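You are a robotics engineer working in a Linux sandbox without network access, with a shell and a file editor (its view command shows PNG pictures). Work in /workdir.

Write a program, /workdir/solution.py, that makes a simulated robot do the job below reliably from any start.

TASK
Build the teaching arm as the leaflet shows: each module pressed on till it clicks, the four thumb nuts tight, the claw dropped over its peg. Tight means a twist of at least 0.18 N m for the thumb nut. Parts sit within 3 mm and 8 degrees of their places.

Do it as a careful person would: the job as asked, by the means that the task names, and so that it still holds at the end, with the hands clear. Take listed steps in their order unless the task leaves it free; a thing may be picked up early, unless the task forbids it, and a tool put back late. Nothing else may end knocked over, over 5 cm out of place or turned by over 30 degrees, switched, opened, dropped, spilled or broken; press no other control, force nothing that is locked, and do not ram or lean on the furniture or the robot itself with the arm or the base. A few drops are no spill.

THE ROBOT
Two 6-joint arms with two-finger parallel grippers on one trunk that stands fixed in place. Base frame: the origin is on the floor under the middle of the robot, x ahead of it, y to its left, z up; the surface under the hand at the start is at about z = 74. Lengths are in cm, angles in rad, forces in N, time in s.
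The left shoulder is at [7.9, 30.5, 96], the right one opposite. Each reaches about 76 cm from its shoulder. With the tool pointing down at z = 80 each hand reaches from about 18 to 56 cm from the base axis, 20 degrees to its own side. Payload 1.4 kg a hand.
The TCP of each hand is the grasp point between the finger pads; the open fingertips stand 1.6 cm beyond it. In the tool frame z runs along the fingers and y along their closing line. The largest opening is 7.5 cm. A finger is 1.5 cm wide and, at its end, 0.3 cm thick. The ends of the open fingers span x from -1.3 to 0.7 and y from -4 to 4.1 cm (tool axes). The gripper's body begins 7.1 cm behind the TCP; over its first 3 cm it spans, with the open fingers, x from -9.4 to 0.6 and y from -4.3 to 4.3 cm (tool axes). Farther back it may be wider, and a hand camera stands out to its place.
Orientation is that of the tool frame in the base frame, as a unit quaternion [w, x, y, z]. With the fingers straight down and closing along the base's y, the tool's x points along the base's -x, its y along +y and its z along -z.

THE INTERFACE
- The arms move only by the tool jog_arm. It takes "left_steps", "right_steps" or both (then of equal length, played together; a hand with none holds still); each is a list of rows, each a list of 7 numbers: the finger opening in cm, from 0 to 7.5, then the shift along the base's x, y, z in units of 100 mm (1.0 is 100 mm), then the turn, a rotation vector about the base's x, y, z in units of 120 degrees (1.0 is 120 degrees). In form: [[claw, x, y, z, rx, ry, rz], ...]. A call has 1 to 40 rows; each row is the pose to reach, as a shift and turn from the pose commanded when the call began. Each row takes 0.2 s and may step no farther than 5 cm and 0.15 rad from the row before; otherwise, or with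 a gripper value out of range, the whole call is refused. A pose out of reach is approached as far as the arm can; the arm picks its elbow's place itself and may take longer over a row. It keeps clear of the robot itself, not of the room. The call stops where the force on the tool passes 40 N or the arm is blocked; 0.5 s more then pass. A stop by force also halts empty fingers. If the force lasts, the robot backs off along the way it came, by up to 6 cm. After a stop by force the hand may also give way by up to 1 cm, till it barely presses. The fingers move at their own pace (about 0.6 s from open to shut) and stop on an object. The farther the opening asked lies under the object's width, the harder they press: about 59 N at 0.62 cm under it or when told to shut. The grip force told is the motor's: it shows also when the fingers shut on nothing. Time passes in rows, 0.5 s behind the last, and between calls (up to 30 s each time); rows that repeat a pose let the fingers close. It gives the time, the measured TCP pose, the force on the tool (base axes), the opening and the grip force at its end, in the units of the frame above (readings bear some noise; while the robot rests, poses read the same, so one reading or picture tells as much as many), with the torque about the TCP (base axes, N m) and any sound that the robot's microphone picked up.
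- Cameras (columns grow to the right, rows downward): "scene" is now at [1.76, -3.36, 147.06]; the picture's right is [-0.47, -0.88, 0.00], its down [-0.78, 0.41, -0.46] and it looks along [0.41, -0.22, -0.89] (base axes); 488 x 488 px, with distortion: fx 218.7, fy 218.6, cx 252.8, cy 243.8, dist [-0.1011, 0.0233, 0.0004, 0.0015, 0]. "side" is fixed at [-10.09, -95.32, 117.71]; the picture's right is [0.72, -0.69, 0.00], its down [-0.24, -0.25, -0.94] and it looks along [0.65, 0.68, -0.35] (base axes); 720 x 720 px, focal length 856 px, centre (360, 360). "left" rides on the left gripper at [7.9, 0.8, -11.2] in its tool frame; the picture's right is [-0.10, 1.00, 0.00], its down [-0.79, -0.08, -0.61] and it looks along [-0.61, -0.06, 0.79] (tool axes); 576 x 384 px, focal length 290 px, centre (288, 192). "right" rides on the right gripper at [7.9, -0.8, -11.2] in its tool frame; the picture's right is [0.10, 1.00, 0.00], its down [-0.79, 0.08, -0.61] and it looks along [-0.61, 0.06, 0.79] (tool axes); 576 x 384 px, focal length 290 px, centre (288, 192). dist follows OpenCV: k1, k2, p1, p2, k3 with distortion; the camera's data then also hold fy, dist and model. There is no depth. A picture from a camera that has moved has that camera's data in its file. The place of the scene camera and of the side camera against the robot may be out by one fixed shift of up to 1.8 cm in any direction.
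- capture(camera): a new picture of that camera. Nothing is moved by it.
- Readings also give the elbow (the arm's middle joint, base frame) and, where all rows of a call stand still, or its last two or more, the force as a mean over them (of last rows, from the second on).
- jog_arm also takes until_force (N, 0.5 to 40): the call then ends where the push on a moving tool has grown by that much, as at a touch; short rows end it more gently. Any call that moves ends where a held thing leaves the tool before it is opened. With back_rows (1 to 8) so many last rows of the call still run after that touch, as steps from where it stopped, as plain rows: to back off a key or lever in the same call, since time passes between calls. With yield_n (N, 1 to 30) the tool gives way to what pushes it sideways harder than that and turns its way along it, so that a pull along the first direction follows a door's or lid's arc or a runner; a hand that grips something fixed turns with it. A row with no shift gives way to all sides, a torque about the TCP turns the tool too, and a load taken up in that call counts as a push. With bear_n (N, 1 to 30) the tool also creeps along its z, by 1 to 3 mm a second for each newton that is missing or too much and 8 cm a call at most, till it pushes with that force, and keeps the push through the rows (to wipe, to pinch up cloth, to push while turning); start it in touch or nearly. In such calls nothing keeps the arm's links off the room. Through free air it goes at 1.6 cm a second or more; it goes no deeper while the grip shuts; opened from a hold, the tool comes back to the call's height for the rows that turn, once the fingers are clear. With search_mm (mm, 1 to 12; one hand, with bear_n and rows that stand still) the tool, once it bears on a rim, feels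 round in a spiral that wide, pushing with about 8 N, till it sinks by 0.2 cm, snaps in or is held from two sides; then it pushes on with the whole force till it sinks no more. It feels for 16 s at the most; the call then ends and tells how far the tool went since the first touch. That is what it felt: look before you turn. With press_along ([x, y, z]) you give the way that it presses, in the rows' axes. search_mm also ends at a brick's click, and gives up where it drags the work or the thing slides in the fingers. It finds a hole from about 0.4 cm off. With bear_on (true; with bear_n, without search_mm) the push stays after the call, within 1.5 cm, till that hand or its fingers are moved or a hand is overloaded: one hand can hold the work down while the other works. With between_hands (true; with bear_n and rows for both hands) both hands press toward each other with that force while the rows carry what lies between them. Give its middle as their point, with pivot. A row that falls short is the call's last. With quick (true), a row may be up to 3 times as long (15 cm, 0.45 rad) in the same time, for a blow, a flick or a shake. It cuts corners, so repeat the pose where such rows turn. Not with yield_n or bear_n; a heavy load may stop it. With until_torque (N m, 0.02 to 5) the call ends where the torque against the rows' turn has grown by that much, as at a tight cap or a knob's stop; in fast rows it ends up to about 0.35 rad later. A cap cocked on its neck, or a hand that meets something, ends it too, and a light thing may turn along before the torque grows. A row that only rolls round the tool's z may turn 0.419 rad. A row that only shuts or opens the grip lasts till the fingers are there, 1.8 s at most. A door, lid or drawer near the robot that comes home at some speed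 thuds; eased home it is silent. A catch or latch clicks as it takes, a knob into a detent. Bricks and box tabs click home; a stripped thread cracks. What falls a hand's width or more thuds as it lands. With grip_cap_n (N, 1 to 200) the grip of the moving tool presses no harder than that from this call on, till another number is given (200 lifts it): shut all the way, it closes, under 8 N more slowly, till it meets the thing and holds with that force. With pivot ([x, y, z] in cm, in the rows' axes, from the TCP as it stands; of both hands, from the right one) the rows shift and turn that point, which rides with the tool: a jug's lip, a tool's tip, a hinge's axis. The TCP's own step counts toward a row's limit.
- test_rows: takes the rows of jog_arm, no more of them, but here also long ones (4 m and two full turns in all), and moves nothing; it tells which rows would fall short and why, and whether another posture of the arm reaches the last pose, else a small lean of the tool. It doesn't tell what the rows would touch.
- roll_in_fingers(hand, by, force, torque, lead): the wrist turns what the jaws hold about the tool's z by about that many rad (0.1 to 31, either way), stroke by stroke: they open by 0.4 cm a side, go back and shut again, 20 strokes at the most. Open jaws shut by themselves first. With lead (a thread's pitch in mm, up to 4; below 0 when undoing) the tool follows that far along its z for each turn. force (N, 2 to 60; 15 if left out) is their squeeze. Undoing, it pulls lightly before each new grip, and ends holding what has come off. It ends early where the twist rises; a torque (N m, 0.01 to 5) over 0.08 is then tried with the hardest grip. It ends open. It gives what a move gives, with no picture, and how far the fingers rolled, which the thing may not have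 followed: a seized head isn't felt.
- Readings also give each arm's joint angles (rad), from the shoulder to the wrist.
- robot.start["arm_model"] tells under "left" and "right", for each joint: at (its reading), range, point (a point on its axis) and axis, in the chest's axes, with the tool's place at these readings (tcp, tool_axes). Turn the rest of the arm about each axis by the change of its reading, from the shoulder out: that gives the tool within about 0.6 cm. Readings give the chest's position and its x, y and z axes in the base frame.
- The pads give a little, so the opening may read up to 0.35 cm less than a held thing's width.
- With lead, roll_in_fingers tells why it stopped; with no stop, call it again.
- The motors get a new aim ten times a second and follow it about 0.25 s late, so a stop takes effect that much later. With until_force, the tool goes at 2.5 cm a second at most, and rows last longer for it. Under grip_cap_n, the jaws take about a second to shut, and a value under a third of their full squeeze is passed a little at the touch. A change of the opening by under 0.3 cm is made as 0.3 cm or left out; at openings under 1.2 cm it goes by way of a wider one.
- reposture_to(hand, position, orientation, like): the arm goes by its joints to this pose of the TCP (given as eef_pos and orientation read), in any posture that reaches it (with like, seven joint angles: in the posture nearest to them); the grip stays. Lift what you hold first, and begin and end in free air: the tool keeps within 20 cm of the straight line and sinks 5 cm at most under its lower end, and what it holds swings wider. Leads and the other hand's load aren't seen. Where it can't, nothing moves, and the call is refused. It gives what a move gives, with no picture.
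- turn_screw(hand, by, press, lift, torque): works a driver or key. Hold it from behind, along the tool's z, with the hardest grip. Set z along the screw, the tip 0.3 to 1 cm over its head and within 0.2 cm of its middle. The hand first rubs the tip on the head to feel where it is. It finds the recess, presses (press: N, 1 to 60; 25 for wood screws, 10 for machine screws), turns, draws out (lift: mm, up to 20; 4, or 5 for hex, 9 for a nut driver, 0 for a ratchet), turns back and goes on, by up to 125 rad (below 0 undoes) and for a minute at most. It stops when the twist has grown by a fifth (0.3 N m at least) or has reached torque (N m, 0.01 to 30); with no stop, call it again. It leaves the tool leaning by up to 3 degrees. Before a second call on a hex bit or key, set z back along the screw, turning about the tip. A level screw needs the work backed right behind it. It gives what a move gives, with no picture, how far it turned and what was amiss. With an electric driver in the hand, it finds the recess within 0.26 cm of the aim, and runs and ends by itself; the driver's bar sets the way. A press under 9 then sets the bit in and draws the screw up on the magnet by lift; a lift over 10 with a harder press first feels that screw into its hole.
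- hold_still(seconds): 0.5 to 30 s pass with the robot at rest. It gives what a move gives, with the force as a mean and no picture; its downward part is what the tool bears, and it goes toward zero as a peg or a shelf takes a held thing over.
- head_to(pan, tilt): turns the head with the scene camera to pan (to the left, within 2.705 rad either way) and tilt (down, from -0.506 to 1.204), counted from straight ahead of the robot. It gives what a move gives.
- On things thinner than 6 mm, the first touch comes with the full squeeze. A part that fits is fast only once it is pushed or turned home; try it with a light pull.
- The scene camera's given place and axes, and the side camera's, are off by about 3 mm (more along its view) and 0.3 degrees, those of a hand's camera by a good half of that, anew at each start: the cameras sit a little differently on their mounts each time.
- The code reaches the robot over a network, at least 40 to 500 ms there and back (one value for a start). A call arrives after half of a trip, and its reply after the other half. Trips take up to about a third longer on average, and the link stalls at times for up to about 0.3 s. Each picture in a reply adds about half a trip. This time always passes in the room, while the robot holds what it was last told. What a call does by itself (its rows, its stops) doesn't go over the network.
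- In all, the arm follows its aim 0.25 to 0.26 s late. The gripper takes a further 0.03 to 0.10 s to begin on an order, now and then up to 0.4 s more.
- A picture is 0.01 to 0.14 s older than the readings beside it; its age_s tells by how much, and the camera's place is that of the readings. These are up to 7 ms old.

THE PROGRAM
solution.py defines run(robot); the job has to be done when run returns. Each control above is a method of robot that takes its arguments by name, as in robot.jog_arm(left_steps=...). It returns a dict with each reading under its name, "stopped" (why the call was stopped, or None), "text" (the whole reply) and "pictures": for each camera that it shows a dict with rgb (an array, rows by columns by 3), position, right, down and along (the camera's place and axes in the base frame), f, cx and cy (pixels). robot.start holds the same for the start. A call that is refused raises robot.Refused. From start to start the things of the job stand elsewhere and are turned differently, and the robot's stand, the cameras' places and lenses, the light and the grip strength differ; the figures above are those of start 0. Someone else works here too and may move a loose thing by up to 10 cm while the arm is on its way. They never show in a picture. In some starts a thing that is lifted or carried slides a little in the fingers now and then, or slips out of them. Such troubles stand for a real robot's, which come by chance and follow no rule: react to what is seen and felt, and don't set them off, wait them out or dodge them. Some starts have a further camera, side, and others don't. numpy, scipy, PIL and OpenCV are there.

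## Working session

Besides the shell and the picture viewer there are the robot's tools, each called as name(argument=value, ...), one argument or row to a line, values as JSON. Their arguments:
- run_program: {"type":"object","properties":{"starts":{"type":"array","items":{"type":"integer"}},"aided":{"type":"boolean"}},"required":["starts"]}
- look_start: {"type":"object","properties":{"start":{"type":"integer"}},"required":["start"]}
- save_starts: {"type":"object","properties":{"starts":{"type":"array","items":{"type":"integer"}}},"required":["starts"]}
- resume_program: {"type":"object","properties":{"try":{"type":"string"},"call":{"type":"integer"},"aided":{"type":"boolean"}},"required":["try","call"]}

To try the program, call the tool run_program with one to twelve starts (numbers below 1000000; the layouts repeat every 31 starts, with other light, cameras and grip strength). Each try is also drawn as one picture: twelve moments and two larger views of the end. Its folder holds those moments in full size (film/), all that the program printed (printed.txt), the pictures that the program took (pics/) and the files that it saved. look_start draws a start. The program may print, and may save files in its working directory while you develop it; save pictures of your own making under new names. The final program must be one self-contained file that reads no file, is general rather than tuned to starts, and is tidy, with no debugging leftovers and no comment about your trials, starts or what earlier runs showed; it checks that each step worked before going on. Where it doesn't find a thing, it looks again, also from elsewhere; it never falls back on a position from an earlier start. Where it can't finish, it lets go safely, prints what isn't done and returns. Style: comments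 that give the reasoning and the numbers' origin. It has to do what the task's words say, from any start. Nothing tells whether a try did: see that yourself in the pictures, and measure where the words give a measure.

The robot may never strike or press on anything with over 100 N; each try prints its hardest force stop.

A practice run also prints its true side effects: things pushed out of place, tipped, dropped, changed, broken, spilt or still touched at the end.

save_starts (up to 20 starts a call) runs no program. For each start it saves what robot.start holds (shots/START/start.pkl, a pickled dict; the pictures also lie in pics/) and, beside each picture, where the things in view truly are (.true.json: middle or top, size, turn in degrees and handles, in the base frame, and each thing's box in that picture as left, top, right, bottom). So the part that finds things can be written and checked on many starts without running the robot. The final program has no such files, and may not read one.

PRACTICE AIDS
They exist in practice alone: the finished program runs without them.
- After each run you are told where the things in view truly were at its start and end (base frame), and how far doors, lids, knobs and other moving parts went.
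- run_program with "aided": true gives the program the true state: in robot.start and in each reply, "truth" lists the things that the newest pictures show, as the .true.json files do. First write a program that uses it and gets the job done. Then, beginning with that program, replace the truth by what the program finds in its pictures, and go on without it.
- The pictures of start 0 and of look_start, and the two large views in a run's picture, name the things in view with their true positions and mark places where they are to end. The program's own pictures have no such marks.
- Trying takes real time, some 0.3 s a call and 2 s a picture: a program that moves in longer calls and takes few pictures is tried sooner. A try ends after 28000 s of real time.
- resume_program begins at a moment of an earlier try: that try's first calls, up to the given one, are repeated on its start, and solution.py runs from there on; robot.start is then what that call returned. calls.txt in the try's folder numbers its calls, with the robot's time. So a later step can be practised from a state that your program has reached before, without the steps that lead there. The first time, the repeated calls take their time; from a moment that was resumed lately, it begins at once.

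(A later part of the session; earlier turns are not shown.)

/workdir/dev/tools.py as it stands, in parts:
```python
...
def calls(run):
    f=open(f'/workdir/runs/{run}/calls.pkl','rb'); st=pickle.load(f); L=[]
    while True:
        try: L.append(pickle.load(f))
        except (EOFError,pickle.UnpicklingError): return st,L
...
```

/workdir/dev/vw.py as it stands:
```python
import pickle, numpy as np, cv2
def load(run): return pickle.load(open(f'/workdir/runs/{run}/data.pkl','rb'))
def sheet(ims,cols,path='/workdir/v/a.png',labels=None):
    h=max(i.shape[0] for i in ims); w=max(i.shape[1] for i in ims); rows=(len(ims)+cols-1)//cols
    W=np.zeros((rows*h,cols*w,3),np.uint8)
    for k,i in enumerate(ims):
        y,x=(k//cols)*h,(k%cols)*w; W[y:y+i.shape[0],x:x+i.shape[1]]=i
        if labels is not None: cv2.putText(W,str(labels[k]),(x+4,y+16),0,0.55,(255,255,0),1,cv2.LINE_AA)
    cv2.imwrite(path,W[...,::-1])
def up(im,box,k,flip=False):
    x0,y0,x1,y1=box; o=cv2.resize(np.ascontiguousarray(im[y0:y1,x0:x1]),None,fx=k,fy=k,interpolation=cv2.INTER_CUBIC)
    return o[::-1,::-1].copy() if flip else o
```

```bash
cd /workdir/dev; cat tools.py; cat lg.sh; cat rec.py; cat m_mix.py; ls ../runs | tail -15
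```

```text
import sys,pickle,json,time,glob,os; sys.path.insert(0,'/workdir/dev')
os.environ.setdefault('OPENBLAS_NUM_THREADS','1')
from lib import *
from vw import sheet,up
np.set_printoptions(precision=2,suppress=True,linewidth=200)
NAMES={'arm base':'base','battery pack':'battery','spacer':'spacer','deck plate':'deck','claw':'claw','control board':'board','radio module':'radio','base servo':'servo','thumb nut':'nut','turret disc':'disc','large joint servo':'shoulder'}
def calls(run):
    f=open(f'/workdir/runs/{run}/calls.pkl','rb'); st=pickle.load(f); L=[]
    while True:
        try: L.append(pickle.load(f))
        except (EOFError,pickle.UnpicklingError): return st,L
def pic(c):
    (k,p),=c[3]['pictures'].items(); p=dict(p); p['rgb']=cv2.imdecode(p['rgb'],1); return k,p
def truth(start):
    o=[]
    for t in json.load(open(f'/workdir/shots/{start%31}/pics/000_left.true.json'))['things']:
        n=NAMES[t['name']]; T=pose((*t['centre'][:2],t['foot_top_z'][0]),yaw=np.radians(t['yaw'])); T=T@pose(-SHAPES[n].middle*[1,1,0]) if n=='claw' else T
        o.append((n,T))
    return o
def draw(view,cam,edges,k=2,box=None,extra=(),flip=False):
    im=cv2.resize(view.rgb.astype('u1'),None,fx=k,fy=k,interpolation=cv2.INTER_CUBIC); Ci=inv(cam)
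    def dots(uv,cols):
        for p,c in zip((uv+.5)*k-.5,cols):
            if abs(p).max()<5000: cv2.circle(im,tuple(np.round(p*8).astype(int)),8,c,-1,cv2.LINE_AA,3)
    for t,e in edges.items(): dots(view.project(move(Ci@t.pose,e.points)),[(0,255,0) if h>.5 else (255,0,0) for h in e.hit])
    for sh,T in extra:
        T=Ci@T; P=move(T,sh.outline(-T[:3,3]@T[:3,:3],.25)[0]); P=P[P[:,2]>2]; dots(view.project(P),[(255,255,0)]*len(P))
    if box: im=im[box[1]*k:box[3]*k,box[0]*k:box[2]*k]
    return im[::-1,::-1].copy() if flip else im
#!/bin/bash
# lg.sh run from to [width]: log lines between calls, the looks cut to the held thing
awk -v a=$2 -v b=$3 '{n=substr($1,2)+0} n>=a && n<=b' /workdir/runs/$1/log.txt | grep -v '] look' | sed -e 's/  */ /g' -e 's/ ray .*//' -e 's/\[ /[/g' -e 's/ \]/]/g' | cut -c1-${4:-150}
import pickle, time, sys, traceback, io, os
class Recorder:
    """logs every call and reply (pictures by number)"""
    def __init__(s,robot,n=0):
        s.r=robot; s.start=robot.start; s.Refused=robot.Refused; s.n=n; s.f=open('calls.pkl','wb'); s.clock=robot.start.get('clock',0)
        pickle.dump(dict(robot.start),s.f); s.truth=robot.start.get('truth')
    def __getattr__(s,name):
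        if name.startswith('__'): raise AttributeError(name)
        fn=getattr(s.r,name)
        def call(**kw):
            t=time.time(); r=fn(**kw); s.n+=1; s.clock=r.get('clock',s.clock); s.truth=r.get('truth',s.truth)
            d=dict(r)
            if 'pictures' in d: d['pictures']={k:{a:(b if a!='rgb' else cv2.imencode('.png',b,[cv2.IMWRITE_PNG_COMPRESSION,1])[1]) for a,b in v.items()} for k,v in d['pictures'].items()}
            pickle.dump((s.n,name,kw,d,time.time()-t),s.f); s.f.flush(); return r
        return call
class _P(pickle.Pickler):
    def persistent_id(s,o):
        if isinstance(o,type) and globals().get(o.__name__) is o: return ('cls',o.__name__)
        if type(o).__name__ in('Recorder','Replay'): return ('robot',)
        if isinstance(o,Shape):
            for k,v in SHAPES.items():
                if v is o: return ('shape',k)
        if isinstance(o,Part): return ('part',o.name)
        if isinstance(o,(Edges,View,Evidence)): return ('none',)
def dump(o,path):
    with open(path,'wb') as f: _P(f).dump(o)
def undump(path,robot=None):
    class U(pickle.Unpickler):
        def persistent_load(s,p): return {'cls':lambda:globals()[p[1]],'robot':lambda:robot,'shape':lambda:SHAPES[p[1]],'part':lambda:[x for x in PARTS if x.name==p[1]][0],'none':lambda:None}[p[0]]()
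    return U(open(path,'rb')).load()
ROBOT=None; _LOG=None
np.set_printoptions(precision=2,suppress=True,linewidth=220)
def log(*a):
    if a==("",): return
    global _LOG
    if ROBOT is None: return
    if _LOG is None: _LOG=open('log.txt','w')
    print(f'[{ROBOT.n} {ROBOT.clock:.0f}s]',*a,file=_LOG,flush=True)
def fmt(step): return '(%.2f %.2f %.2f|%.1f %.1f %.1f)'%(*step[:3],*(np.asarray(step[3:])/DEG))
def snap(world,arm,view,supports):
    if ROBOT is None: return
    log('look',' '.join(f'{t.name}:{x:.2f}' for t,x in supports.items()))
    """overlay picture for debugging"""
    os.makedirs('ov',exist_ok=True); k=2
    im=cv2.resize(view.rgb.astype('u1'),None,fx=k,fy=k,interpolation=cv2.INTER_CUBIC); Ci=inv(arm.camera.pose)
    for t,e in world.edges.items():
        for p,h in zip((view.project(move(Ci@t.pose,e.points))+.5)*k-.5,e.hit):
            if abs(p).max()<5000: cv2.circle(im,tuple(np.round(p*8).astype(int)),7,(0,255,0) if h>.5 else (255,0,0),-1,cv2.LINE_AA,3)
    cv2.imwrite(f'ov/{getattr(view,"n",ROBOT.n)}.jpg',im[::-1,::-1,::-1],[cv2.IMWRITE_JPEG_QUALITY,85])
def guarded(fn):
    def run(robot):
        global ROBOT; ROBOT=Recorder(robot); t=time.time()
        try: fn(ROBOT)
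        except BaseException as e:
            log(traceback.format_exc()); print('EXC',repr(e)[:100])
        log('real',round(time.time()-t),'cpu',round(time.process_time()))
    return run
def topple_test(job,names):
    job.survey(); world=job.world; rng=np.random.default_rng(5)
    for name in names:
        part=[p for p in PARTS if p.name==name][0]; thing=world[name]
        try:
            plan=None
            for _ in range(200):
                rest=int(rng.integers(1,5)); spots=free_spots(world,thing,rest); spot=spots[rng.integers(len(spots))]
                plan=plan_move(world,part,thing.pose,spot,False,job.whim)
                if plan: break
            log('##### topple',name,rest,spot[:2,3],plan is not None)
            job.relay(part,spot,plan); was=thing.pose
            thing.rest_on(None,pose((*(was[:2,3]+[2,1]),TABLE_Z),yaw=-1.5),spread6(1,.05,.5,6)); thing.found=False
            dump(job,f'j{ROBOT.n}_top{name[:3]}.pkl')
            job.seek(thing); log('##### found',rest_of(thing.pose),fmt(step_between(was,thing.pose)))
            for _ in range(4):
                if rest_of(thing.pose):
                    spot,plan=plan_righting(world,part,thing.pose,job.whim); log('===== righting',name,rest_of(thing.pose),rest_of(spot),round(plan.grip.tilt/DEG))
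                    job.relay(part,spot,plan)
            log('##### done',name,rest_of(thing.pose))
        except Setback as e:
            log('SETBACK',name,e,'|',' '.join(f'{f.name}:{f.lineno}' for f in traceback.extract_tb(e.__traceback__))); job.free_hands()
    job.finish()
@guarded
def run(robot):
    n=int(os.getcwd().split('_start')[-1]); job=Job(robot)
    if n<1000: job.run()
    else: topple_test(job,[['servo','spacer 1','head','radio'],['upper','elbow','shoulder','spacer 3'],['spacer 2','battery','claw','forearm']][n%3])
024_start47
025_start47
026_start1023
026_start1033
026_start1049
026_start62
026_start63
026_start65
026_start69
026_start71
026_start72
026_start78
026_start79
026_start85
tmp
```

```bash
cd /workdir/runs; for s in 62 63 65 69 71 72 78 79 85; do echo "== $s"; grep -E "SETBACK" 026_start$s/log.txt | cut -c1-200; done
```

```text
== 62
[82 122s] SETBACK radio it lies elsewhere than thought | fit:2389 set_on:2360 pick:2226
[248 398s] SETBACK nut 1 stopped in row 14 (right hand): the held thing left the tool; the commanded pose is now the measured one | fit:2392 tighten:2376 run:2120 run_down:2106 turn_to:2081 jog:1006
[326 541s] SETBACK nut 2 stopped in row 14 (right hand): the held thing left the tool; the commanded pose is now the measured one | fit:2392 tighten:2376 run:2120 run_down:2106 turn_to:2081 jog:1006
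[336 558s] SETBACK nut 2 stopped in row 7 (right hand): the held thing left the tool; the commanded pose is now the measured one | fit:2392 tighten:2376 run:2120 run_down:2106 turn_to:2081 jog:1006
[420 706s] SETBACK nut 3 stopped in row 1 (right hand): the held thing left the tool; the commanded pose is now the measured one | fit:2392 tighten:2376 run:2123 let_go:1823 jog:1006
[520 883s] SETBACK nut 4 stopped in row 1 (right hand): the held thing left the tool; the commanded pose is now the measured one | fit:2392 tighten:2376 run:2123 let_go:1823 jog:1006
[535 910s] SETBACK nut 4 stopped in row 8 (right hand): the held thing left the tool; the commanded pose is now the measured one | fit:2392 tighten:2376 run:2120 run_down:2106 turn_to:2081 jog:1006
[555 942s] SETBACK disc it lies elsewhere than thought | fit:2389 set_on:2360 pick:2226
[557 945s] SETBACK disc it lies elsewhere than thought | fit:2389 set_on:2360 pick:2226
== 63
== 65
[460 805s] SETBACK nut 3 stopped in row 14 (left hand): the held thing left the tool; the commanded pose is now the measured one | fit:2392 tighten:2376 run:2120 run_down:2106 turn_to:2081 jog:1006
== 69
[339 616s] SETBACK nut 1 stopped in row 10 (left hand): the held thing left the tool; the commanded pose is now the measured one | fit:2392 tighten:2376 run:2120 run_down:2106 turn_to:2081 jog:1006
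== 71
[694 1349s] SETBACK forearm the forearm is not where it was | fit:2389 set_on:2360 pick:2220 confirm:1160
== 72
[448 841s] SETBACK nut 3 stopped in row 14 (left hand): the held thing left the tool; the commanded pose is now the measured one | fit:2392 tighten:2376 run:2120 run_down:2106 turn_to:2081 jog:1006
[456 859s] SETBACK nut 3 stopped in row 14 (left hand): the held thing left the tool; the commanded pose is now the measured one | fit:2392 tighten:2376 run:2120 run_down:2106 turn_to:2081 jog:1006
[466 878s] SETBACK nut 3 stopped in row 9 (left hand): the held thing left the tool; the commanded pose is now the measured one | fit:2392 tighten:2376 run:2120 run_down:2106 turn_to:2081 jog:1006
[474 893s] SETBACK nut 3 stopped in row 13 (left hand): the held thing left the tool; the commanded pose is now the measured one | fit:2392 tighten:2376 run:2120 run_down:2106 turn_to:2081 jog:1006
[562 1086s] SETBACK nut 4 the base is not where it was | fit:2392 tighten:2376 run:2120 run_down:2105 return_to:2067 see:2047 confirm:1160
[574 1108s] SETBACK nut 4 stopped in row 14 (right hand): the held thing left the tool; the commanded pose is now the measured one | fit:2392 tighten:2376 run:2120 run_down:2106 turn_to:2081 jog:1006
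[673 1280s] SETBACK forearm it lies elsewhere than thought | fit:2389 set_on:2360 pick:2226
[679 1291s] SETBACK forearm the fingers met something 3.8 cm wide | fit:2389 set_on:2360 pick:2235
== 78
[757 1408s] SETBACK forearm the fingers met something 3.8 cm wide | fit:2389 set_on:2360 pick:2235
== 79
[662 1266s] SETBACK head stopped in row 37 (left hand): the held thing left the tool; the commanded pose is now the measured one | fit:2389 set_on:2355 relay:2296 put_down:2276 bring:2151 travel:1459 
[668 1285s] SETBACK head the head is not where it was | fit:2389 set_on:2360 pick:2220 confirm:1160
[672 1299s] SETBACK head the head is not where it was | fit:2389 set_on:2360 pick:2220 confirm:1160
[676 1314s] SETBACK head the head is not where it was | fit:2389 set_on:2360 pick:2220 confirm:1160
[676 1314s] SETBACK head there is no clear way | fit:2387 seek:2204 view_of:2159 bring:2151 travel:1453
== 85
[48 70s] SETBACK battery it lies elsewhere than thought | fit:2389 set_on:2360 pick:2226
[507 897s] SETBACK nut 3 stopped in row 10 (left hand): the held thing left the tool; the commanded pose is now the measured one | fit:2392 tighten:2376 run:2120 run_down:2106 turn_to:2081 jog:1006
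[515 912s] SETBACK nut 3 stopped in row 9 (left hand): the held thing left the tool; the commanded pose is now the measured one | fit:2392 tighten:2376 run:2120 run_down:2106 turn_to:2081 jog:1006
[623 1110s] SETBACK disc it lies elsewhere than thought | fit:2389 set_on:2360 pick:2226
[625 1112s] SETBACK disc it lies elsewhere than thought | fit:2389 set_on:2360 pick:2226
[627 1116s] SETBACK disc it lies elsewhere than thought | fit:2389 set_on:2360 pick:2226
```

```bash
cd /workdir/dev; cat > t_a.py <<'E'
from tools import *
st,L=calls('026_start72')
for c in L:
    if c[0] in (553,555,557):
        print(c[0],c[1],{k:(np.round(v,2).tolist() if 'steps' in k else v) for k,v in c[2].items()} if c[0]==555 else len(list(c[2].values())[0])); print(c[3]['text']); print()
E
python t_a.py; ./lg.sh 026_start72 545 562 200
```

```text
553 capture 5
taken

555 jog_arm {'right_steps': [[4.4, 0.0, 0.0, 0.0, 0.0, 0.0, 0.0], [4.4, 0.05, 0.05, -0.03, 0.01, -0.01, 0.16], [4.4, 0.02, 0.08, -0.03, 0.01, -0.01, 0.31], [4.4, 0.01, 0.06, -0.03, 0.01, -0.02, 0.47], [4.4, 0.01, 0.04, -0.03, 0.01, -0.02, 0.62], [4.4, 0.0, 0.02, -0.04, 0.01, -0.02, 0.77], [4.4, 0.01, 0.01, -0.04, 0.01, -0.02, 0.92], [4.4, 0.02, 0.01, -0.02, 0.0, -0.02, 1.07], [4.4, 0.05, 0.01, -0.02, -0.0, -0.03, 1.22], [4.4, 0.06, 0.01, -0.02, -0.01, -0.03, 1.38], [4.4, 0.06, 0.01, -0.02, 0.01, 0.03, -1.47], [4.4, 0.04, 0.0, -0.02, -0.0, 0.02, -1.32], [4.4, 0.04, 0.0, -0.02, -0.0, 0.02, -1.32]], 'quick': True}
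clock: 1067.0
left_eef_pos: [29.82, 41.89, 98.9]
left_orientation: [0.047, -0.174, 0.984, 0.008]
left_force: [0.0, -0.2, 0.2]
left_ft_torque: [-0.01, -0.02, 0.0]
left_finger_gap: 3.84
left_finger_force: 0.1
left_joint angles: [-0.454, 0.056, 0.0, 1.721, 1.271, 1.56, -0.103]
left_elbow: [9.1, 31.49, 122.4]
right_eef_pos: [46.33, -3.13, 82.17]
right_orientation: [0.016, 0.548, 0.836, -0.009]
right_force: [-2.2, -1.4, -0.6]
right_ft_torque: [0.07, -0.04, 0.04]
right_finger_gap: 4.37
right_finger_force: 0.0
right_joint angles: [0.51, 0.935, 0.0, 1.086, 1.122, 1.607, 1.669]
right_elbow: [26.28, -18.7, 111.6]
right hand out of reach, approached as far as the arm can: row 1 (row 1: the arm can't take that pose from this posture; short by 0.0 cm and 0.052 rad)
right joints allow a turn about the tool's z of: [0.349, -1.396]
chest position: [0.0, 0.01, 96.02]
chest axes: [[1.0, 0.0, 0.0], [0.0, 1.0, 0.0], [0.0, 0.0, 1.0]]
head pan, tilt: [-0.087, 1.042]

557 jog_arm 40
clock: 1069.3
left_eef_pos: [29.81, 41.89, 98.9]
left_orientation: [0.047, -0.174, 0.984, 0.008]
left_force: [-0.5, 0.3, -0.3]
left_ft_torque: [0.01, -0.02, -0.02]
left_finger_gap: 3.84
left_finger_force: 0.0
left_joint angles: [-0.454, 0.056, 0.0, 1.721, 1.271, 1.56, -0.103]
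left_elbow: [9.1, 31.49, 122.4]
right_eef_pos: [45.59, -6.01, 82.16]
right_orientation: [0.011, 0.706, 0.707, -0.035]
right_force: [4.8, 3.5, -0.9]
right_ft_torque: [0.06, -0.03, 0.04]
right_finger_gap: 4.37
right_finger_force: 0.1
right_joint angles: [0.475, 0.831, 0.0, 1.278, 1.093, 1.613, 2.046]
right_elbow: [25.1, -20.2, 113.8]
right hand out of reach, approached as far as the arm can: row 4 (row 4: joint 6 at its end (1 is at the shoulder); short by 0.5 cm and 0.157 rad)
right joints allow a turn about the tool's z of: [0.0, -4.189]
chest position: [0.0, 0.01, 96.02]
chest axes: [[1.0, 0.0, 0.0], [0.0, 1.0, 0.0], [0.0, 0.0, 1.0]]
head pan, tilt: [-0.087, 1.042]

[545 1041s] turned tq [0.07 -0.24 0.07] grip 25.1 2.48 F [4.6 4.6 0.1] off (0.14 -0.17 -0.01|-1.0 0.1 0.7)
[547 1045s] nut 0.23 F [7.5 4.9 -1.4] off (0.00 0.00 -0.08|-0.3 0.0 -0.4) base [50.53 -4.75] -89.3 offset [0.07 0.07 -0.21 -0.04 0.65 -0.03]
[548 1049s] turned tq [0.1 -0.14 0.07] grip 24.5 2.45 F [5.2 3.8 -0.3] off (0.12 -0.25 0.02|-1.0 -0.0 0.6)
[550 1053s] nut 0.18 F [4.2 3. -0.7] off (0.02 0.02 -0.22|0.0 0.2 -0.1) base [50.54 -4.78] -89.3 offset [-0.01 0.07 -0.25 -0.01 0.57 -0.22]
[551 1057s] turned tq [0.08 -0.23 0.05] grip 20.2 2.42 F [4.3 3.9 0.5] off (0.14 -0.22 -0.04|-1.5 0.2 0.3)
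[553 1061s] nut 0.12 F [7.1 4.1 -1.7] off (0.26 0.03 -0.00|-0.3 -0.1 -0.0) base [50.53 -4.76] -89.2 offset [0.05 0.04 -0.35 0.13 0.7 -0.13]
[554 1066s] turned tq [-0.01 0.01 0.13] grip 14.5 2.29 F [3.1 6.9 0.3] off (-0.17 0.45 0.15|1.0 1.1 1.1)
[556 1067s] nut 0.03 F [-2.2 -1.4 -0.6] off (-0.75 1.57 0.14|2.0 -1.2 160.8) base [50.57 -4.84] -89.4 offset [0.03 -0.26 0.28 -0.19 0.55 -0.04]
[561 1081s] guess base 0.37 [52.72 -6.21 74.] -109
[561 1081s] find base 0.04 (array([52.6, -8.8, 74.]), 0)
[562 1086s] SETBACK nut 4 the base is not where it was | fit:2392 tighten:2376 run:2120 run_down:2105 return_to:2067 see:2047 confirm:1160
[562 1086s] SEEK base [50.58 -4.87 74.]
```

```bash
cd /workdir/dev; cat > t_b.py <<'E'
from tools import *
import re,collections
C=collections.Counter()
for r in sorted(glob.glob('/workdir/runs/026_*')):
    run=os.path.basename(r); st,L=calls(run)
    for c in L:
        if c[1]!='jog_arm': continue
        t=c[3]['text']
        lines=[l for l in t.split('\n') if not re.match(r'^(clock|left_|right_|chest|head)',l)]
        k=re.sub(r'[-\d.]+','#',' / '.join(lines))[:260]
        C[k]+=1
for k,v in C.most_common(40): print(v,k)
E
python t_b.py
```

```text
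2284 right joints allow a turn about the tool's z of: [#, #]
1786 left joints allow a turn about the tool's z of: [#, #]
63 right joints allow a turn about the tool's z of: [#, #] / heard: snap
17 left joints allow a turn about the tool's z of: [#, #] / heard: snap
9 left joints allow a turn about the tool's z of: [#, #] / stopped in row # (left hand): the held thing left the tool; the commanded pose is now the measured one
7 right joints allow a turn about the tool's z of: [#, #] / stopped in row # (right hand): the held thing left the tool; the commanded pose is now the measured one
4 right hand out of reach, approached as far as the arm can: row # (row #: joint # at its end (# is at the shoulder); short by # cm and # rad) / right joints allow a turn about the tool's z of: [#, #]
1 right hand out of reach, approached as far as the arm can: row # (row #: the arm can't take that pose from this posture; short by # cm and # rad) / right joints allow a turn about the tool's z of: [#, #]
```

```bash
cd /workdir/dev; cat > t_c.py <<'E'
from tools import *
import re
for r in sorted(glob.glob('/workdir/runs/026_*')):
    run=os.path.basename(r); st,L=calls(run)
    for c in L:
        if c[1]=='jog_arm' and c[3]['stopped']:
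            side='left' if 'left_steps' in c[2] else 'right'; R=c[3]
            print(run,c[0],len(c[2][side+'_steps']),R['stopped'][:18],'cmd',round(c[2][side+'_steps'][-1][0],2),'gap',R[side+'_finger_gap'],R[side+'_finger_force'],R[side+'_force'],R[side+'_ft_torque'])
        if c[1]=='jog_arm' and 'out of reach' in c[3]['text']:
            print(run,c[0],{k:v for k,v in c[3].items() if k not in('text',) and not re.match('left_|right_|chest|head',k)})
E
python t_c.py;  ./lg.sh 026_start62 225 262 170;  ./lg.sh 026_start62 400 430 170
```

```text
026_start1023 55 {'stopped': None, 'clock': 104.6, 'right hand out of reach, approached as far as the arm can': 'row 1 (row 1: joint 4 at its end (1 is at the shoulder); short by 1.0 cm and 0.017 rad)', "right joints allow a turn about the tool's z of": [0.175, -1.745], 'pictures': {}}
026_start62 247 14 stopped in row 14  cmd 2.17 gap 2.17 1.3 [-1.0, -0.2, 0.4] [-0.05, -0.03, 0.01]
026_start62 325 14 stopped in row 14  cmd 2.17 gap 2.1 1.8 [-1.6, 1.5, 0.1] [-0.07, 0.01, 0.02]
026_start62 335 14 stopped in row 7 ( cmd 2.17 gap 2.06 0.0 [-1.6, -0.1, 1.1] [0.04, 0.09, 0.04]
026_start62 420 8 stopped in row 1 ( cmd 4.4 gap 2.17 1.9 [0.7, 0.6, 0.9] [-0.01, -0.07, -0.02]
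026_start62 520 8 stopped in row 1 ( cmd 4.4 gap 2.13 2.4 [0.9, 1.0, 0.3] [-0.07, 0.01, 0.01]
026_start62 534 14 stopped in row 8 ( cmd 2.17 gap 2.17 0.6 [-0.8, -0.2, 0.6] [-0.03, -0.06, -0.04]
026_start65 459 14 stopped in row 14  cmd 2.14 gap 1.97 2.6 [0.9, 0.0, 0.8] [-0.04, 0.07, 0.02]
026_start69 338 10 stopped in row 10  cmd 2.12 gap 2.01 0.7 [-3.1, -0.6, 1.2] [-0.05, -0.04, -0.02]
026_start72 447 14 stopped in row 14  cmd 2.12 gap 2.01 2.5 [-3.5, 2.0, -0.8] [-0.02, 0.06, -0.03]
026_start72 455 14 stopped in row 14  cmd 2.12 gap 2.01 1.5 [-1.0, 2.7, -0.6] [-0.04, 0.04, -0.08]
026_start72 465 14 stopped in row 9 ( cmd 2.12 gap 1.98 0.1 [-0.7, 0.6, 1.2] [-0.01, 0.01, 0.01]
026_start72 473 14 stopped in row 13  cmd 2.12 gap 1.98 0.2 [-4.4, 3.2, 0.1] [0.02, -0.04, 0.01]
026_start72 555 {'stopped': None, 'clock': 1067.0, 'right hand out of reach, approached as far as the arm can': "row 1 (row 1: the arm can't take that pose from this posture; short by 0.0 cm and 0.052 rad)", "right joints allow a turn about the tool's z of": [0.349, -1.396], 'pictures': {}}
026_start72 557 {'stopped': None, 'clock': 1069.3, 'right hand out of reach, approached as far as the arm can': 'row 4 (row 4: joint 6 at its end (1 is at the shoulder); short by 0.5 cm and 0.157 rad)', "right joints allow a turn about the tool's z of": [0.0, -4.189], 'pictures': {}}
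026_start72 558 {'stopped': None, 'clock': 1076.0, 'right hand out of reach, approached as far as the arm can': 'row 30 (row 30: joint 6 at its end (1 is at the shoulder); short by 0.4 cm and 0.087 rad)', "right joints allow a turn about the tool's z of": [4.189, 0.0], 'pictures': {}}
026_start72 559 {'stopped': None, 'clock': 1076.8, 'right hand out of reach, approached as far as the arm can': 'row 1 (row 1: joint 6 at its end (1 is at the shoulder); short by 0.5 cm and 0.14 rad)', "right joints allow a turn about the tool's z of": [4.189, 0.0], 'pictures': {}}
026_start72 573 14 stopped in row 14  cmd 2.12 gap 2.05 0.7 [-3.3, -0.7, -0.9] [0.0, 0.01, -0.03]
026_start79 662 40 stopped in row 37  cmd 0.0 gap 0.0 41.8 [-0.3, -0.2, 2.6] [0.07, 0.07, -0.02]
026_start85 506 10 stopped in row 10  cmd 2.15 gap 2.2 4.0 [1.8, -0.6, 0.9] [-0.07, -0.1, 0.01]
026_start85 514 10 stopped in row 9 ( cmd 2.15 gap 2.13 1.9 [1.0, 0.1, 0.3] [-0.05, -0.03, 0.05]
[225 339s] nut 0.48 F [-6.3 -2.6 -0.6] off (0.07 0.06 0.23|-0.3 -0.1 -0.3) base [48.58 -24.93] -95.5 offset [-0.09 0.42 -0.8 0.17 0.18 -0.25]
[226 344s] turned tq [-0.01 0.1 0.08] grip 19.8 2.48 F [-7.2 -0.8 0.6] off (0.07 -0.23 -0.02|-0.6 -0.3 0.9)
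[228 347s] nut 0.43 F [-9.9 -2.3 0.5] off (0.06 0.07 0.16|-0.3 -0.3 -0.5) base [48.58 -24.92] -95.6 offset [-0.16 0.08 0.02 -0.46 0.25 -0.34]
[229 351s] turned tq [0.07 -0.01 0.04] grip 21.3 2.45 F [-8. -2. -0.1] off (0.06 -0.23 -0.22|-0.3 -0.1 1.2)
[231 354s] nut 0.38 F [-7. -1.5 0.7] off (0.05 -0.12 0.00|-0.2 -0.3 -0.2) base [48.59 -24.92] -95.5 offset [-0.23 -0.06 0.34 -0.65 0.26 -0.57]
[232 358s] turned tq [-0.02 -0.11 0.08] grip 18.0 2.45 F [-8.7 0.3 -0.9] off (0.05 -0.04 -0.08|-0.0 0.2 1.2)
[234 362s] nut 0.34 F [3.9 0.8 0.6] off (-0.01 -0.03 0.00|-0.3 -0.4 -0.2) base [48.59 -24.93] -95.5 offset [-0.18 -0.05 0.27 -0.59 0.27 -0.44]
[235 366s] turned tq [-0.07 -0.01 0.09] grip 22.9 2.48 F [-8.5 -0.8 -0.9] off (0.09 -0.19 -0.13|-0.5 0.2 1.3)
[237 369s] nut 0.28 F [-3.3 -0.5 1.2] off (0.10 -0.00 0.17|-0.1 -0.3 -0.3) base [48.59 -24.93] -95.5 offset [-0.2 0.11 -0.12 -0.3 0.22 -0.5]
[238 373s] turned tq [-0.06 0. 0.06] grip 16.7 2.45 F [-8.3 -0.5 -0.1] off (0.07 -0.12 -0.13|-0.4 -0.2 1.5)
[240 376s] nut 0.24 F [-4.6 -0.9 -0.7] off (0.02 -0.07 0.11|-0.2 -0.3 -0.2) base [48.59 -24.93] -95.5 offset [-0.18 0.03 0.13 -0.46 0.3 -0.57]
[241 380s] turned tq [-0.02 -0.01 0.06] grip 20.0 2.48 F [-4.4 0.7 -0.4] off (0.12 -0.06 -0.10|-0.2 0.2 1.3)
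[243 384s] nut 0.18 F [-6. -2. -0.8] off (0.01 0.10 0.06|-0.1 -0.0 -0.0) base [48.6 -24.93] -95.5 offset [-0.15 0.17 -0.12 -0.32 0.28 -0.5]
[244 388s] turned tq [0.04 -0.14 0.09] grip 22.6 2.45 F [-8.9 -1.4 0.1] off (0.06 -0.17 -0.13|-0.4 -0.1 1.1)
[246 391s] nut 0.13 F [-8.2 -1.5 -0.5] off (0.09 0.01 0.01|-0.1 -0.3 0.0) base [48.59 -24.92] -95.5 offset [-0.22 -0.04 0.25 -0.58 0.31 -0.49]
[247 396s] HEARD None stopped in row 14 (right hand): the held thing left the tool; the commanded pose is now the measured one
[248 398s] SETBACK nut 1 stopped in row 14 (right hand): the held thing left the tool; the commanded pose is now the measured one | fit:2392 tighten:2376 run:2120 run_dow
[248 398s] ===== strokes nut 1 right tilt 10 sweep 200 secs 99
[250 403s] nut 0.06 F [7.7 2.1 -0.8] off (-0.93 -0.58 4.14|-0.8 0.2 -0.9) base [48.48 -24.93] -95.6 offset [0.02 0.53 -1.58 1.18 -0.29 -0.35]
[254 408s] nut 0.04 F [-4.1 -1.3 0.1] off (-0.34 -0.00 0.06|0.1 0.6 -0.2) base [48.55 -24.96] -95.6 offset [0.08 0.71 -1.32 0.78 -0.21 -0.05]
[255 412s] turned tq [0.09 0.01 0.25] grip 20.7 2.42 F [-8.5 -3.4 -0.3] off (0.12 -0.33 -0.02|-0.9 -0.2 1.9)
[257 415s] nut 0.03 F [2. 0. -0.6] off (0.23 0.02 0.02|0.0 -0.7 0.1) base [48.47 -24.94] -95.6 offset [0.17 0.58 -1.08 0.32 0.02 -0.06]
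[258 417s] turned tq [0.05 0.11 0.31] grip 30.3 2.45 F [1.7 0.6 3.5] off (0.37 -0.18 0.01|-0.3 -0.5 1.7)
[400 657s] nut 0.44 F [5.3 1.8 -2.5] off (0.02 0.07 -0.10|-0.2 -0.0 -0.5) base [48.54 -24.94] -95.6 offset [-0. 0.06 -0.16 -0.82 0.22 -0.21]
[401 661s] turned tq [-0.02 -0.08 0.06] grip 22.5 2.48 F [4.9 3.2 0.] off (0.08 -0.21 -0.12|-0.1 -0.1 1.4)
[403 664s] nut 0.39 F [4.5 1. -1.8] off (-0.19 -0.10 0.02|-0.3 -0.0 -0.0) base [48.54 -24.94] -95.6 offset [-0.1 -0.01 -0.08 -0.76 0.26 -0.47]
[404 668s] turned tq [0.06 -0.13 0.06] grip 17.4 2.42 F [4.1 2.4 1.1] off (0.10 -0.04 0.14|0.1 0.3 1.3)
[406 671s] nut 0.34 F [3. 0.9 -1.6] off (0.08 -0.07 -0.00|-0.2 0.2 -0.1) base [48.55 -24.93] -95.6 offset [-0.15 0.31 -0.62 -0.5 0.2 -0.39]
[407 675s] turned tq [-0.06 0. 0.09] grip 20.7 2.48 F [4.3 3.3 -0.4] off (0.07 -0.01 -0.02|0.1 -0.1 1.1)
[409 679s] nut 0.28 F [5. 3.1 -0.9] off (-0.00 0.02 -0.10|-0.1 0.0 0.0) base [48.54 -24.95] -95.7 offset [-0.08 0.17 -0.36 -0.71 0.23 -0.26]
[410 683s] turned tq [0.02 -0.16 0.04] grip 20.2 2.45 F [4.3 2.6 -0.1] off (0.08 -0.06 -0.07|-0.3 -0.0 1.0)
[412 686s] nut 0.23 F [5.1 1.9 -1.7] off (-0.07 0.02 0.01|-0.3 -0.1 -0.3) base [48.54 -24.94] -95.7 offset [-0.07 0.2 -0.49 -0.6 0.26 -0.16]
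[413 690s] turned tq [0.01 -0.13 0.03] grip 18.9 2.45 F [4.8 1.9 -0.2] off (0.13 -0.15 0.00|0.1 0.0 1.3)
[415 693s] nut 0.18 F [-0.6 1.1 -1.6] off (0.04 0.01 0.03|-0.1 0.2 -0.2) base [48.54 -24.95] -95.7 offset [-0.17 0.32 -0.64 -0.53 0.2 -0.29]
[416 697s] turned tq [0.02 -0.2 0.05] grip 22.8 2.48 F [1.2 1.4 -0.2] off (0.12 -0.09 -0.02|-0.1 0.1 1.2)
[418 701s] nut 0.12 F [6.1 1.3 -2.1] off (0.10 0.07 -0.11|-0.3 -0.1 -0.5) base [48.54 -24.93] -95.7 offset [-0.12 0.24 -0.41 -0.76 0.32 -0.31]
[419 704s] turned tq [0.08 -0.03 0.02] grip 2.5 2.17 F [4.3 5.7 0.3] off (-0.06 0.73 0.27|2.7 0.3 1.5)
[420 706s] HEARD None stopped in row 1 (right hand): the held thing left the tool; the commanded pose is now the measured one
[420 706s] SETBACK nut 3 stopped in row 1 (right hand): the held thing left the tool; the commanded pose is now the measured one | fit:2392 tighten:2376 run:2123 let_go:1
[420 706s] SEEK nut 3 [45.87 -15.92 79.92]
[422 711s] guess nut 3 0.81 [45.89 -15.88 79.65] -85
[422 711s] ===== strokes nut 3 right tilt 5 sweep 200 secs 99
[424 713s] nut -0.08 F [-0.8 0.4 0.3] off (-0.81 -0.25 4.56|-0.3 0.1 -0.3) base [48.49 -24.94] -95.8 offset [0.27 0.51 -1.41 0.82 0.04 -0.18]
[428 719s] nut 0.04 F [3.9 1.8 -1.5] off (-0.32 0.00 -0.10|-0.1 1.4 -0.4) base [48.51 -24.92] -95.8 offset [0.24 0.33 -0.73 0.54 -0.08 0.02]
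[429 722s] turned tq [0.05 -0.01 0.16] grip 20.5 2.42 F [6.5 1.5 -0.2] off (0.12 -0.38 0.08|-1.2 -0.3 1.2)
```

```bash
cd /workdir/dev; ./lg.sh 026_start79 652 690 200; grep -E "^\[(66[0-9]|67[0-9]) " ../runs/026_start79/log.txt | grep look | cut -c1-220; cat ovs.py; ls ../runs/026_start79 ../runs/026_start79/ov | tail -30
```

```text
[653 1240s] released (-0.01 -0.03 0.02|-0.1 0.0 -0.4) 0.71 clicks 1
[653 1240s] ===== stopover head left 90 57 18 cost inf -> 2.1 [41.21 -23.47]
[656 1251s] approach (3.77 -1.21 -2.37|-0.7 -0.3 -0.4) moved (-0.00 -0.01 -0.00|-0.0 0.0 -0.0)
[658 1253s] approach (1.68 -0.40 -1.39|0.4 0.3 -0.2) moved (-0.00 -0.01 -0.00|-0.0 0.0 0.0)
[659 1256s] gripped 2.58 54.5 [-5.8 0.7 1.3] (0.04 0.16 0.02|0.3 0.0 0.0)
[661 1257s] lifted (-0.17 0.04 0.34|-0.1 0.1 0.2) 0.73 2.58
[662 1266s] HEARD None stopped in row 37 (left hand): the held thing left the tool; the commanded pose is now the measured one
[662 1266s] SETBACK head stopped in row 37 (left hand): the held thing left the tool; the commanded pose is now the measured one | fit:2389 set_on:2355 relay:2296 put_down:2276 bring:2151 travel:1459 
[663 1267s] SEEK head [41.73 -24.43 74.]
[666 1278s] guess head 0.01 [40.46 -23.14 74.] -160
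[666 1278s] find head 0.55 (array([40. , -15.8, 74.]), 0)
[666 1278s] guess head 0.66 [39.98 -15.81 74.01] -29
[666 1278s] ===== head right 90 45 cost 2.4 5.1 4.1
[668 1285s] guess head 0.59 [40.02 -15.72 74.03] -29
[668 1285s] find head -0.16 (array([41.5, -13.2, 76.4]), 180)
[668 1285s] SETBACK head the head is not where it was | fit:2389 set_on:2360 pick:2220 confirm:1160
[668 1285s] SEEK head [40.01 -15.82 74.03]
[670 1291s] guess head 0.71 [39.95 -15.79 74.02] -30
[670 1291s] ===== head right 90 55 cost 2.4 5.1 4.1
[672 1299s] guess head 0.44 [40.71 -13.96 74.01] -29
[672 1299s] find head 0.0 False
[672 1299s] SETBACK head the head is not where it was | fit:2389 set_on:2360 pick:2220 confirm:1160
[672 1299s] SEEK head [39.94 -15.79 74.02]
[674 1307s] guess head 0.69 [39.93 -15.8 74.02] -29
[674 1307s] ===== head right 90 50 cost 2.0 5.1 4.1
[676 1314s] guess head 0.4 [40.69 -13.68 74.] -28
[676 1314s] find head -0.2 (array([40.9, -11.5, 75.1]), 90)
[676 1314s] SETBACK head the head is not where it was | fit:2389 set_on:2360 pick:2220 confirm:1160
[676 1314s] SEEK head [39.91 -15.79 74.02]
[676 1314s] SETBACK head there is no clear way | fit:2387 seek:2204 view_of:2159 bring:2151 travel:1453
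[677 1321s] END ['head', 'claw']
[677 1321s] real 2664 cpu 102
[661 1257s] look head:0.73
[666 1278s] look base:0.79 tray:0.53 board:0.71 battery:0.81
[666 1278s] look base:0.79 tray:0.52 board:0.71 battery:0.79 head:0.01
[666 1278s] look base:0.79 tray:0.52 board:0.71 battery:0.80 head:0.66
[668 1285s] look base:0.52 deck:0.70 board:0.76 battery:0.77 radio:0.79 upper:0.58 shoulder:0.81 servo:0.74 head:0.59
[668 1285s] look base:0.52 deck:0.68 board:0.77 battery:0.78 radio:0.79 upper:0.60 shoulder:0.81 servo:0.74 head:0.59
[670 1291s] look base:0.80 tray:0.70 deck:0.72 board:0.72 battery:0.82 claw:0.75
[670 1291s] look base:0.80 tray:0.71 deck:0.74 board:0.73 battery:0.80 claw:0.75 head:0.71
[672 1299s] look base:0.37 deck:0.78 board:0.78 radio:0.79 upper:0.60 shoulder:0.81 servo:0.75 head:0.38
[672 1299s] look base:0.38 deck:0.76 board:0.79 radio:0.79 upper:0.60 shoulder:0.82 servo:0.76 head:0.44 battery:0.73
[674 1307s] look base:0.79 tray:0.70 deck:0.73 board:0.65 battery:0.81 claw:0.76
[674 1307s] look base:0.79 tray:0.70 deck:0.74 board:0.68 battery:0.80 claw:0.76 head:0.69
[676 1314s] look base:0.49 deck:0.74 board:0.77 radio:0.80 upper:0.60 shoulder:0.81 servo:0.74 head:0.44
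[676 1314s] look base:0.49 deck:0.74 board:0.77 radio:0.80 upper:0.62 shoulder:0.82 servo:0.75 head:0.40
import sys,cv2,numpy as np
from vw import sheet
# usage: ovs.py cols w h scale run:call ...   crop about the TCP in the (flipped, 2x) overlays
cols,w,h,k=int(sys.argv[1]),int(sys.argv[2]),int(sys.argv[3]),float(sys.argv[4]); ims=[];lab=[]; run=None
for a in sys.argv[5:]:
    if ':' in a: run,a=a.split(':')
    im=cv2.imread(f'/workdir/runs/{run}/ov/{a}.jpg')[...,::-1]; cy=min(430,768-h//2) if h<768 else 384
    ims.append(cv2.resize(im[max(0,cy-h//2):cy+h//2,576-w//2:576+w//2],None,fx=k,fy=k,interpolation=cv2.INTER_AREA)); lab.append(run[-7:]+':'+a)
sheet(ims,cols,labels=lab)
646.jpg
648.jpg
650.jpg
653.jpg
656.jpg
658.jpg
66.jpg
661.jpg
666.jpg
668.jpg
670.jpg
672.jpg
674.jpg
676.jpg
69.jpg
71.jpg
73.jpg
75.jpg
77.jpg
79.jpg
8.jpg
81.jpg
83.jpg
86.jpg
88.jpg
90.jpg
93.jpg
95.jpg
97.jpg
99.jpg
```

```bash
cd /workdir/dev; python ovs.py 3 1152 768 .5 026_start79:658 661 666 668 670 672
```

```text
(no output)
```

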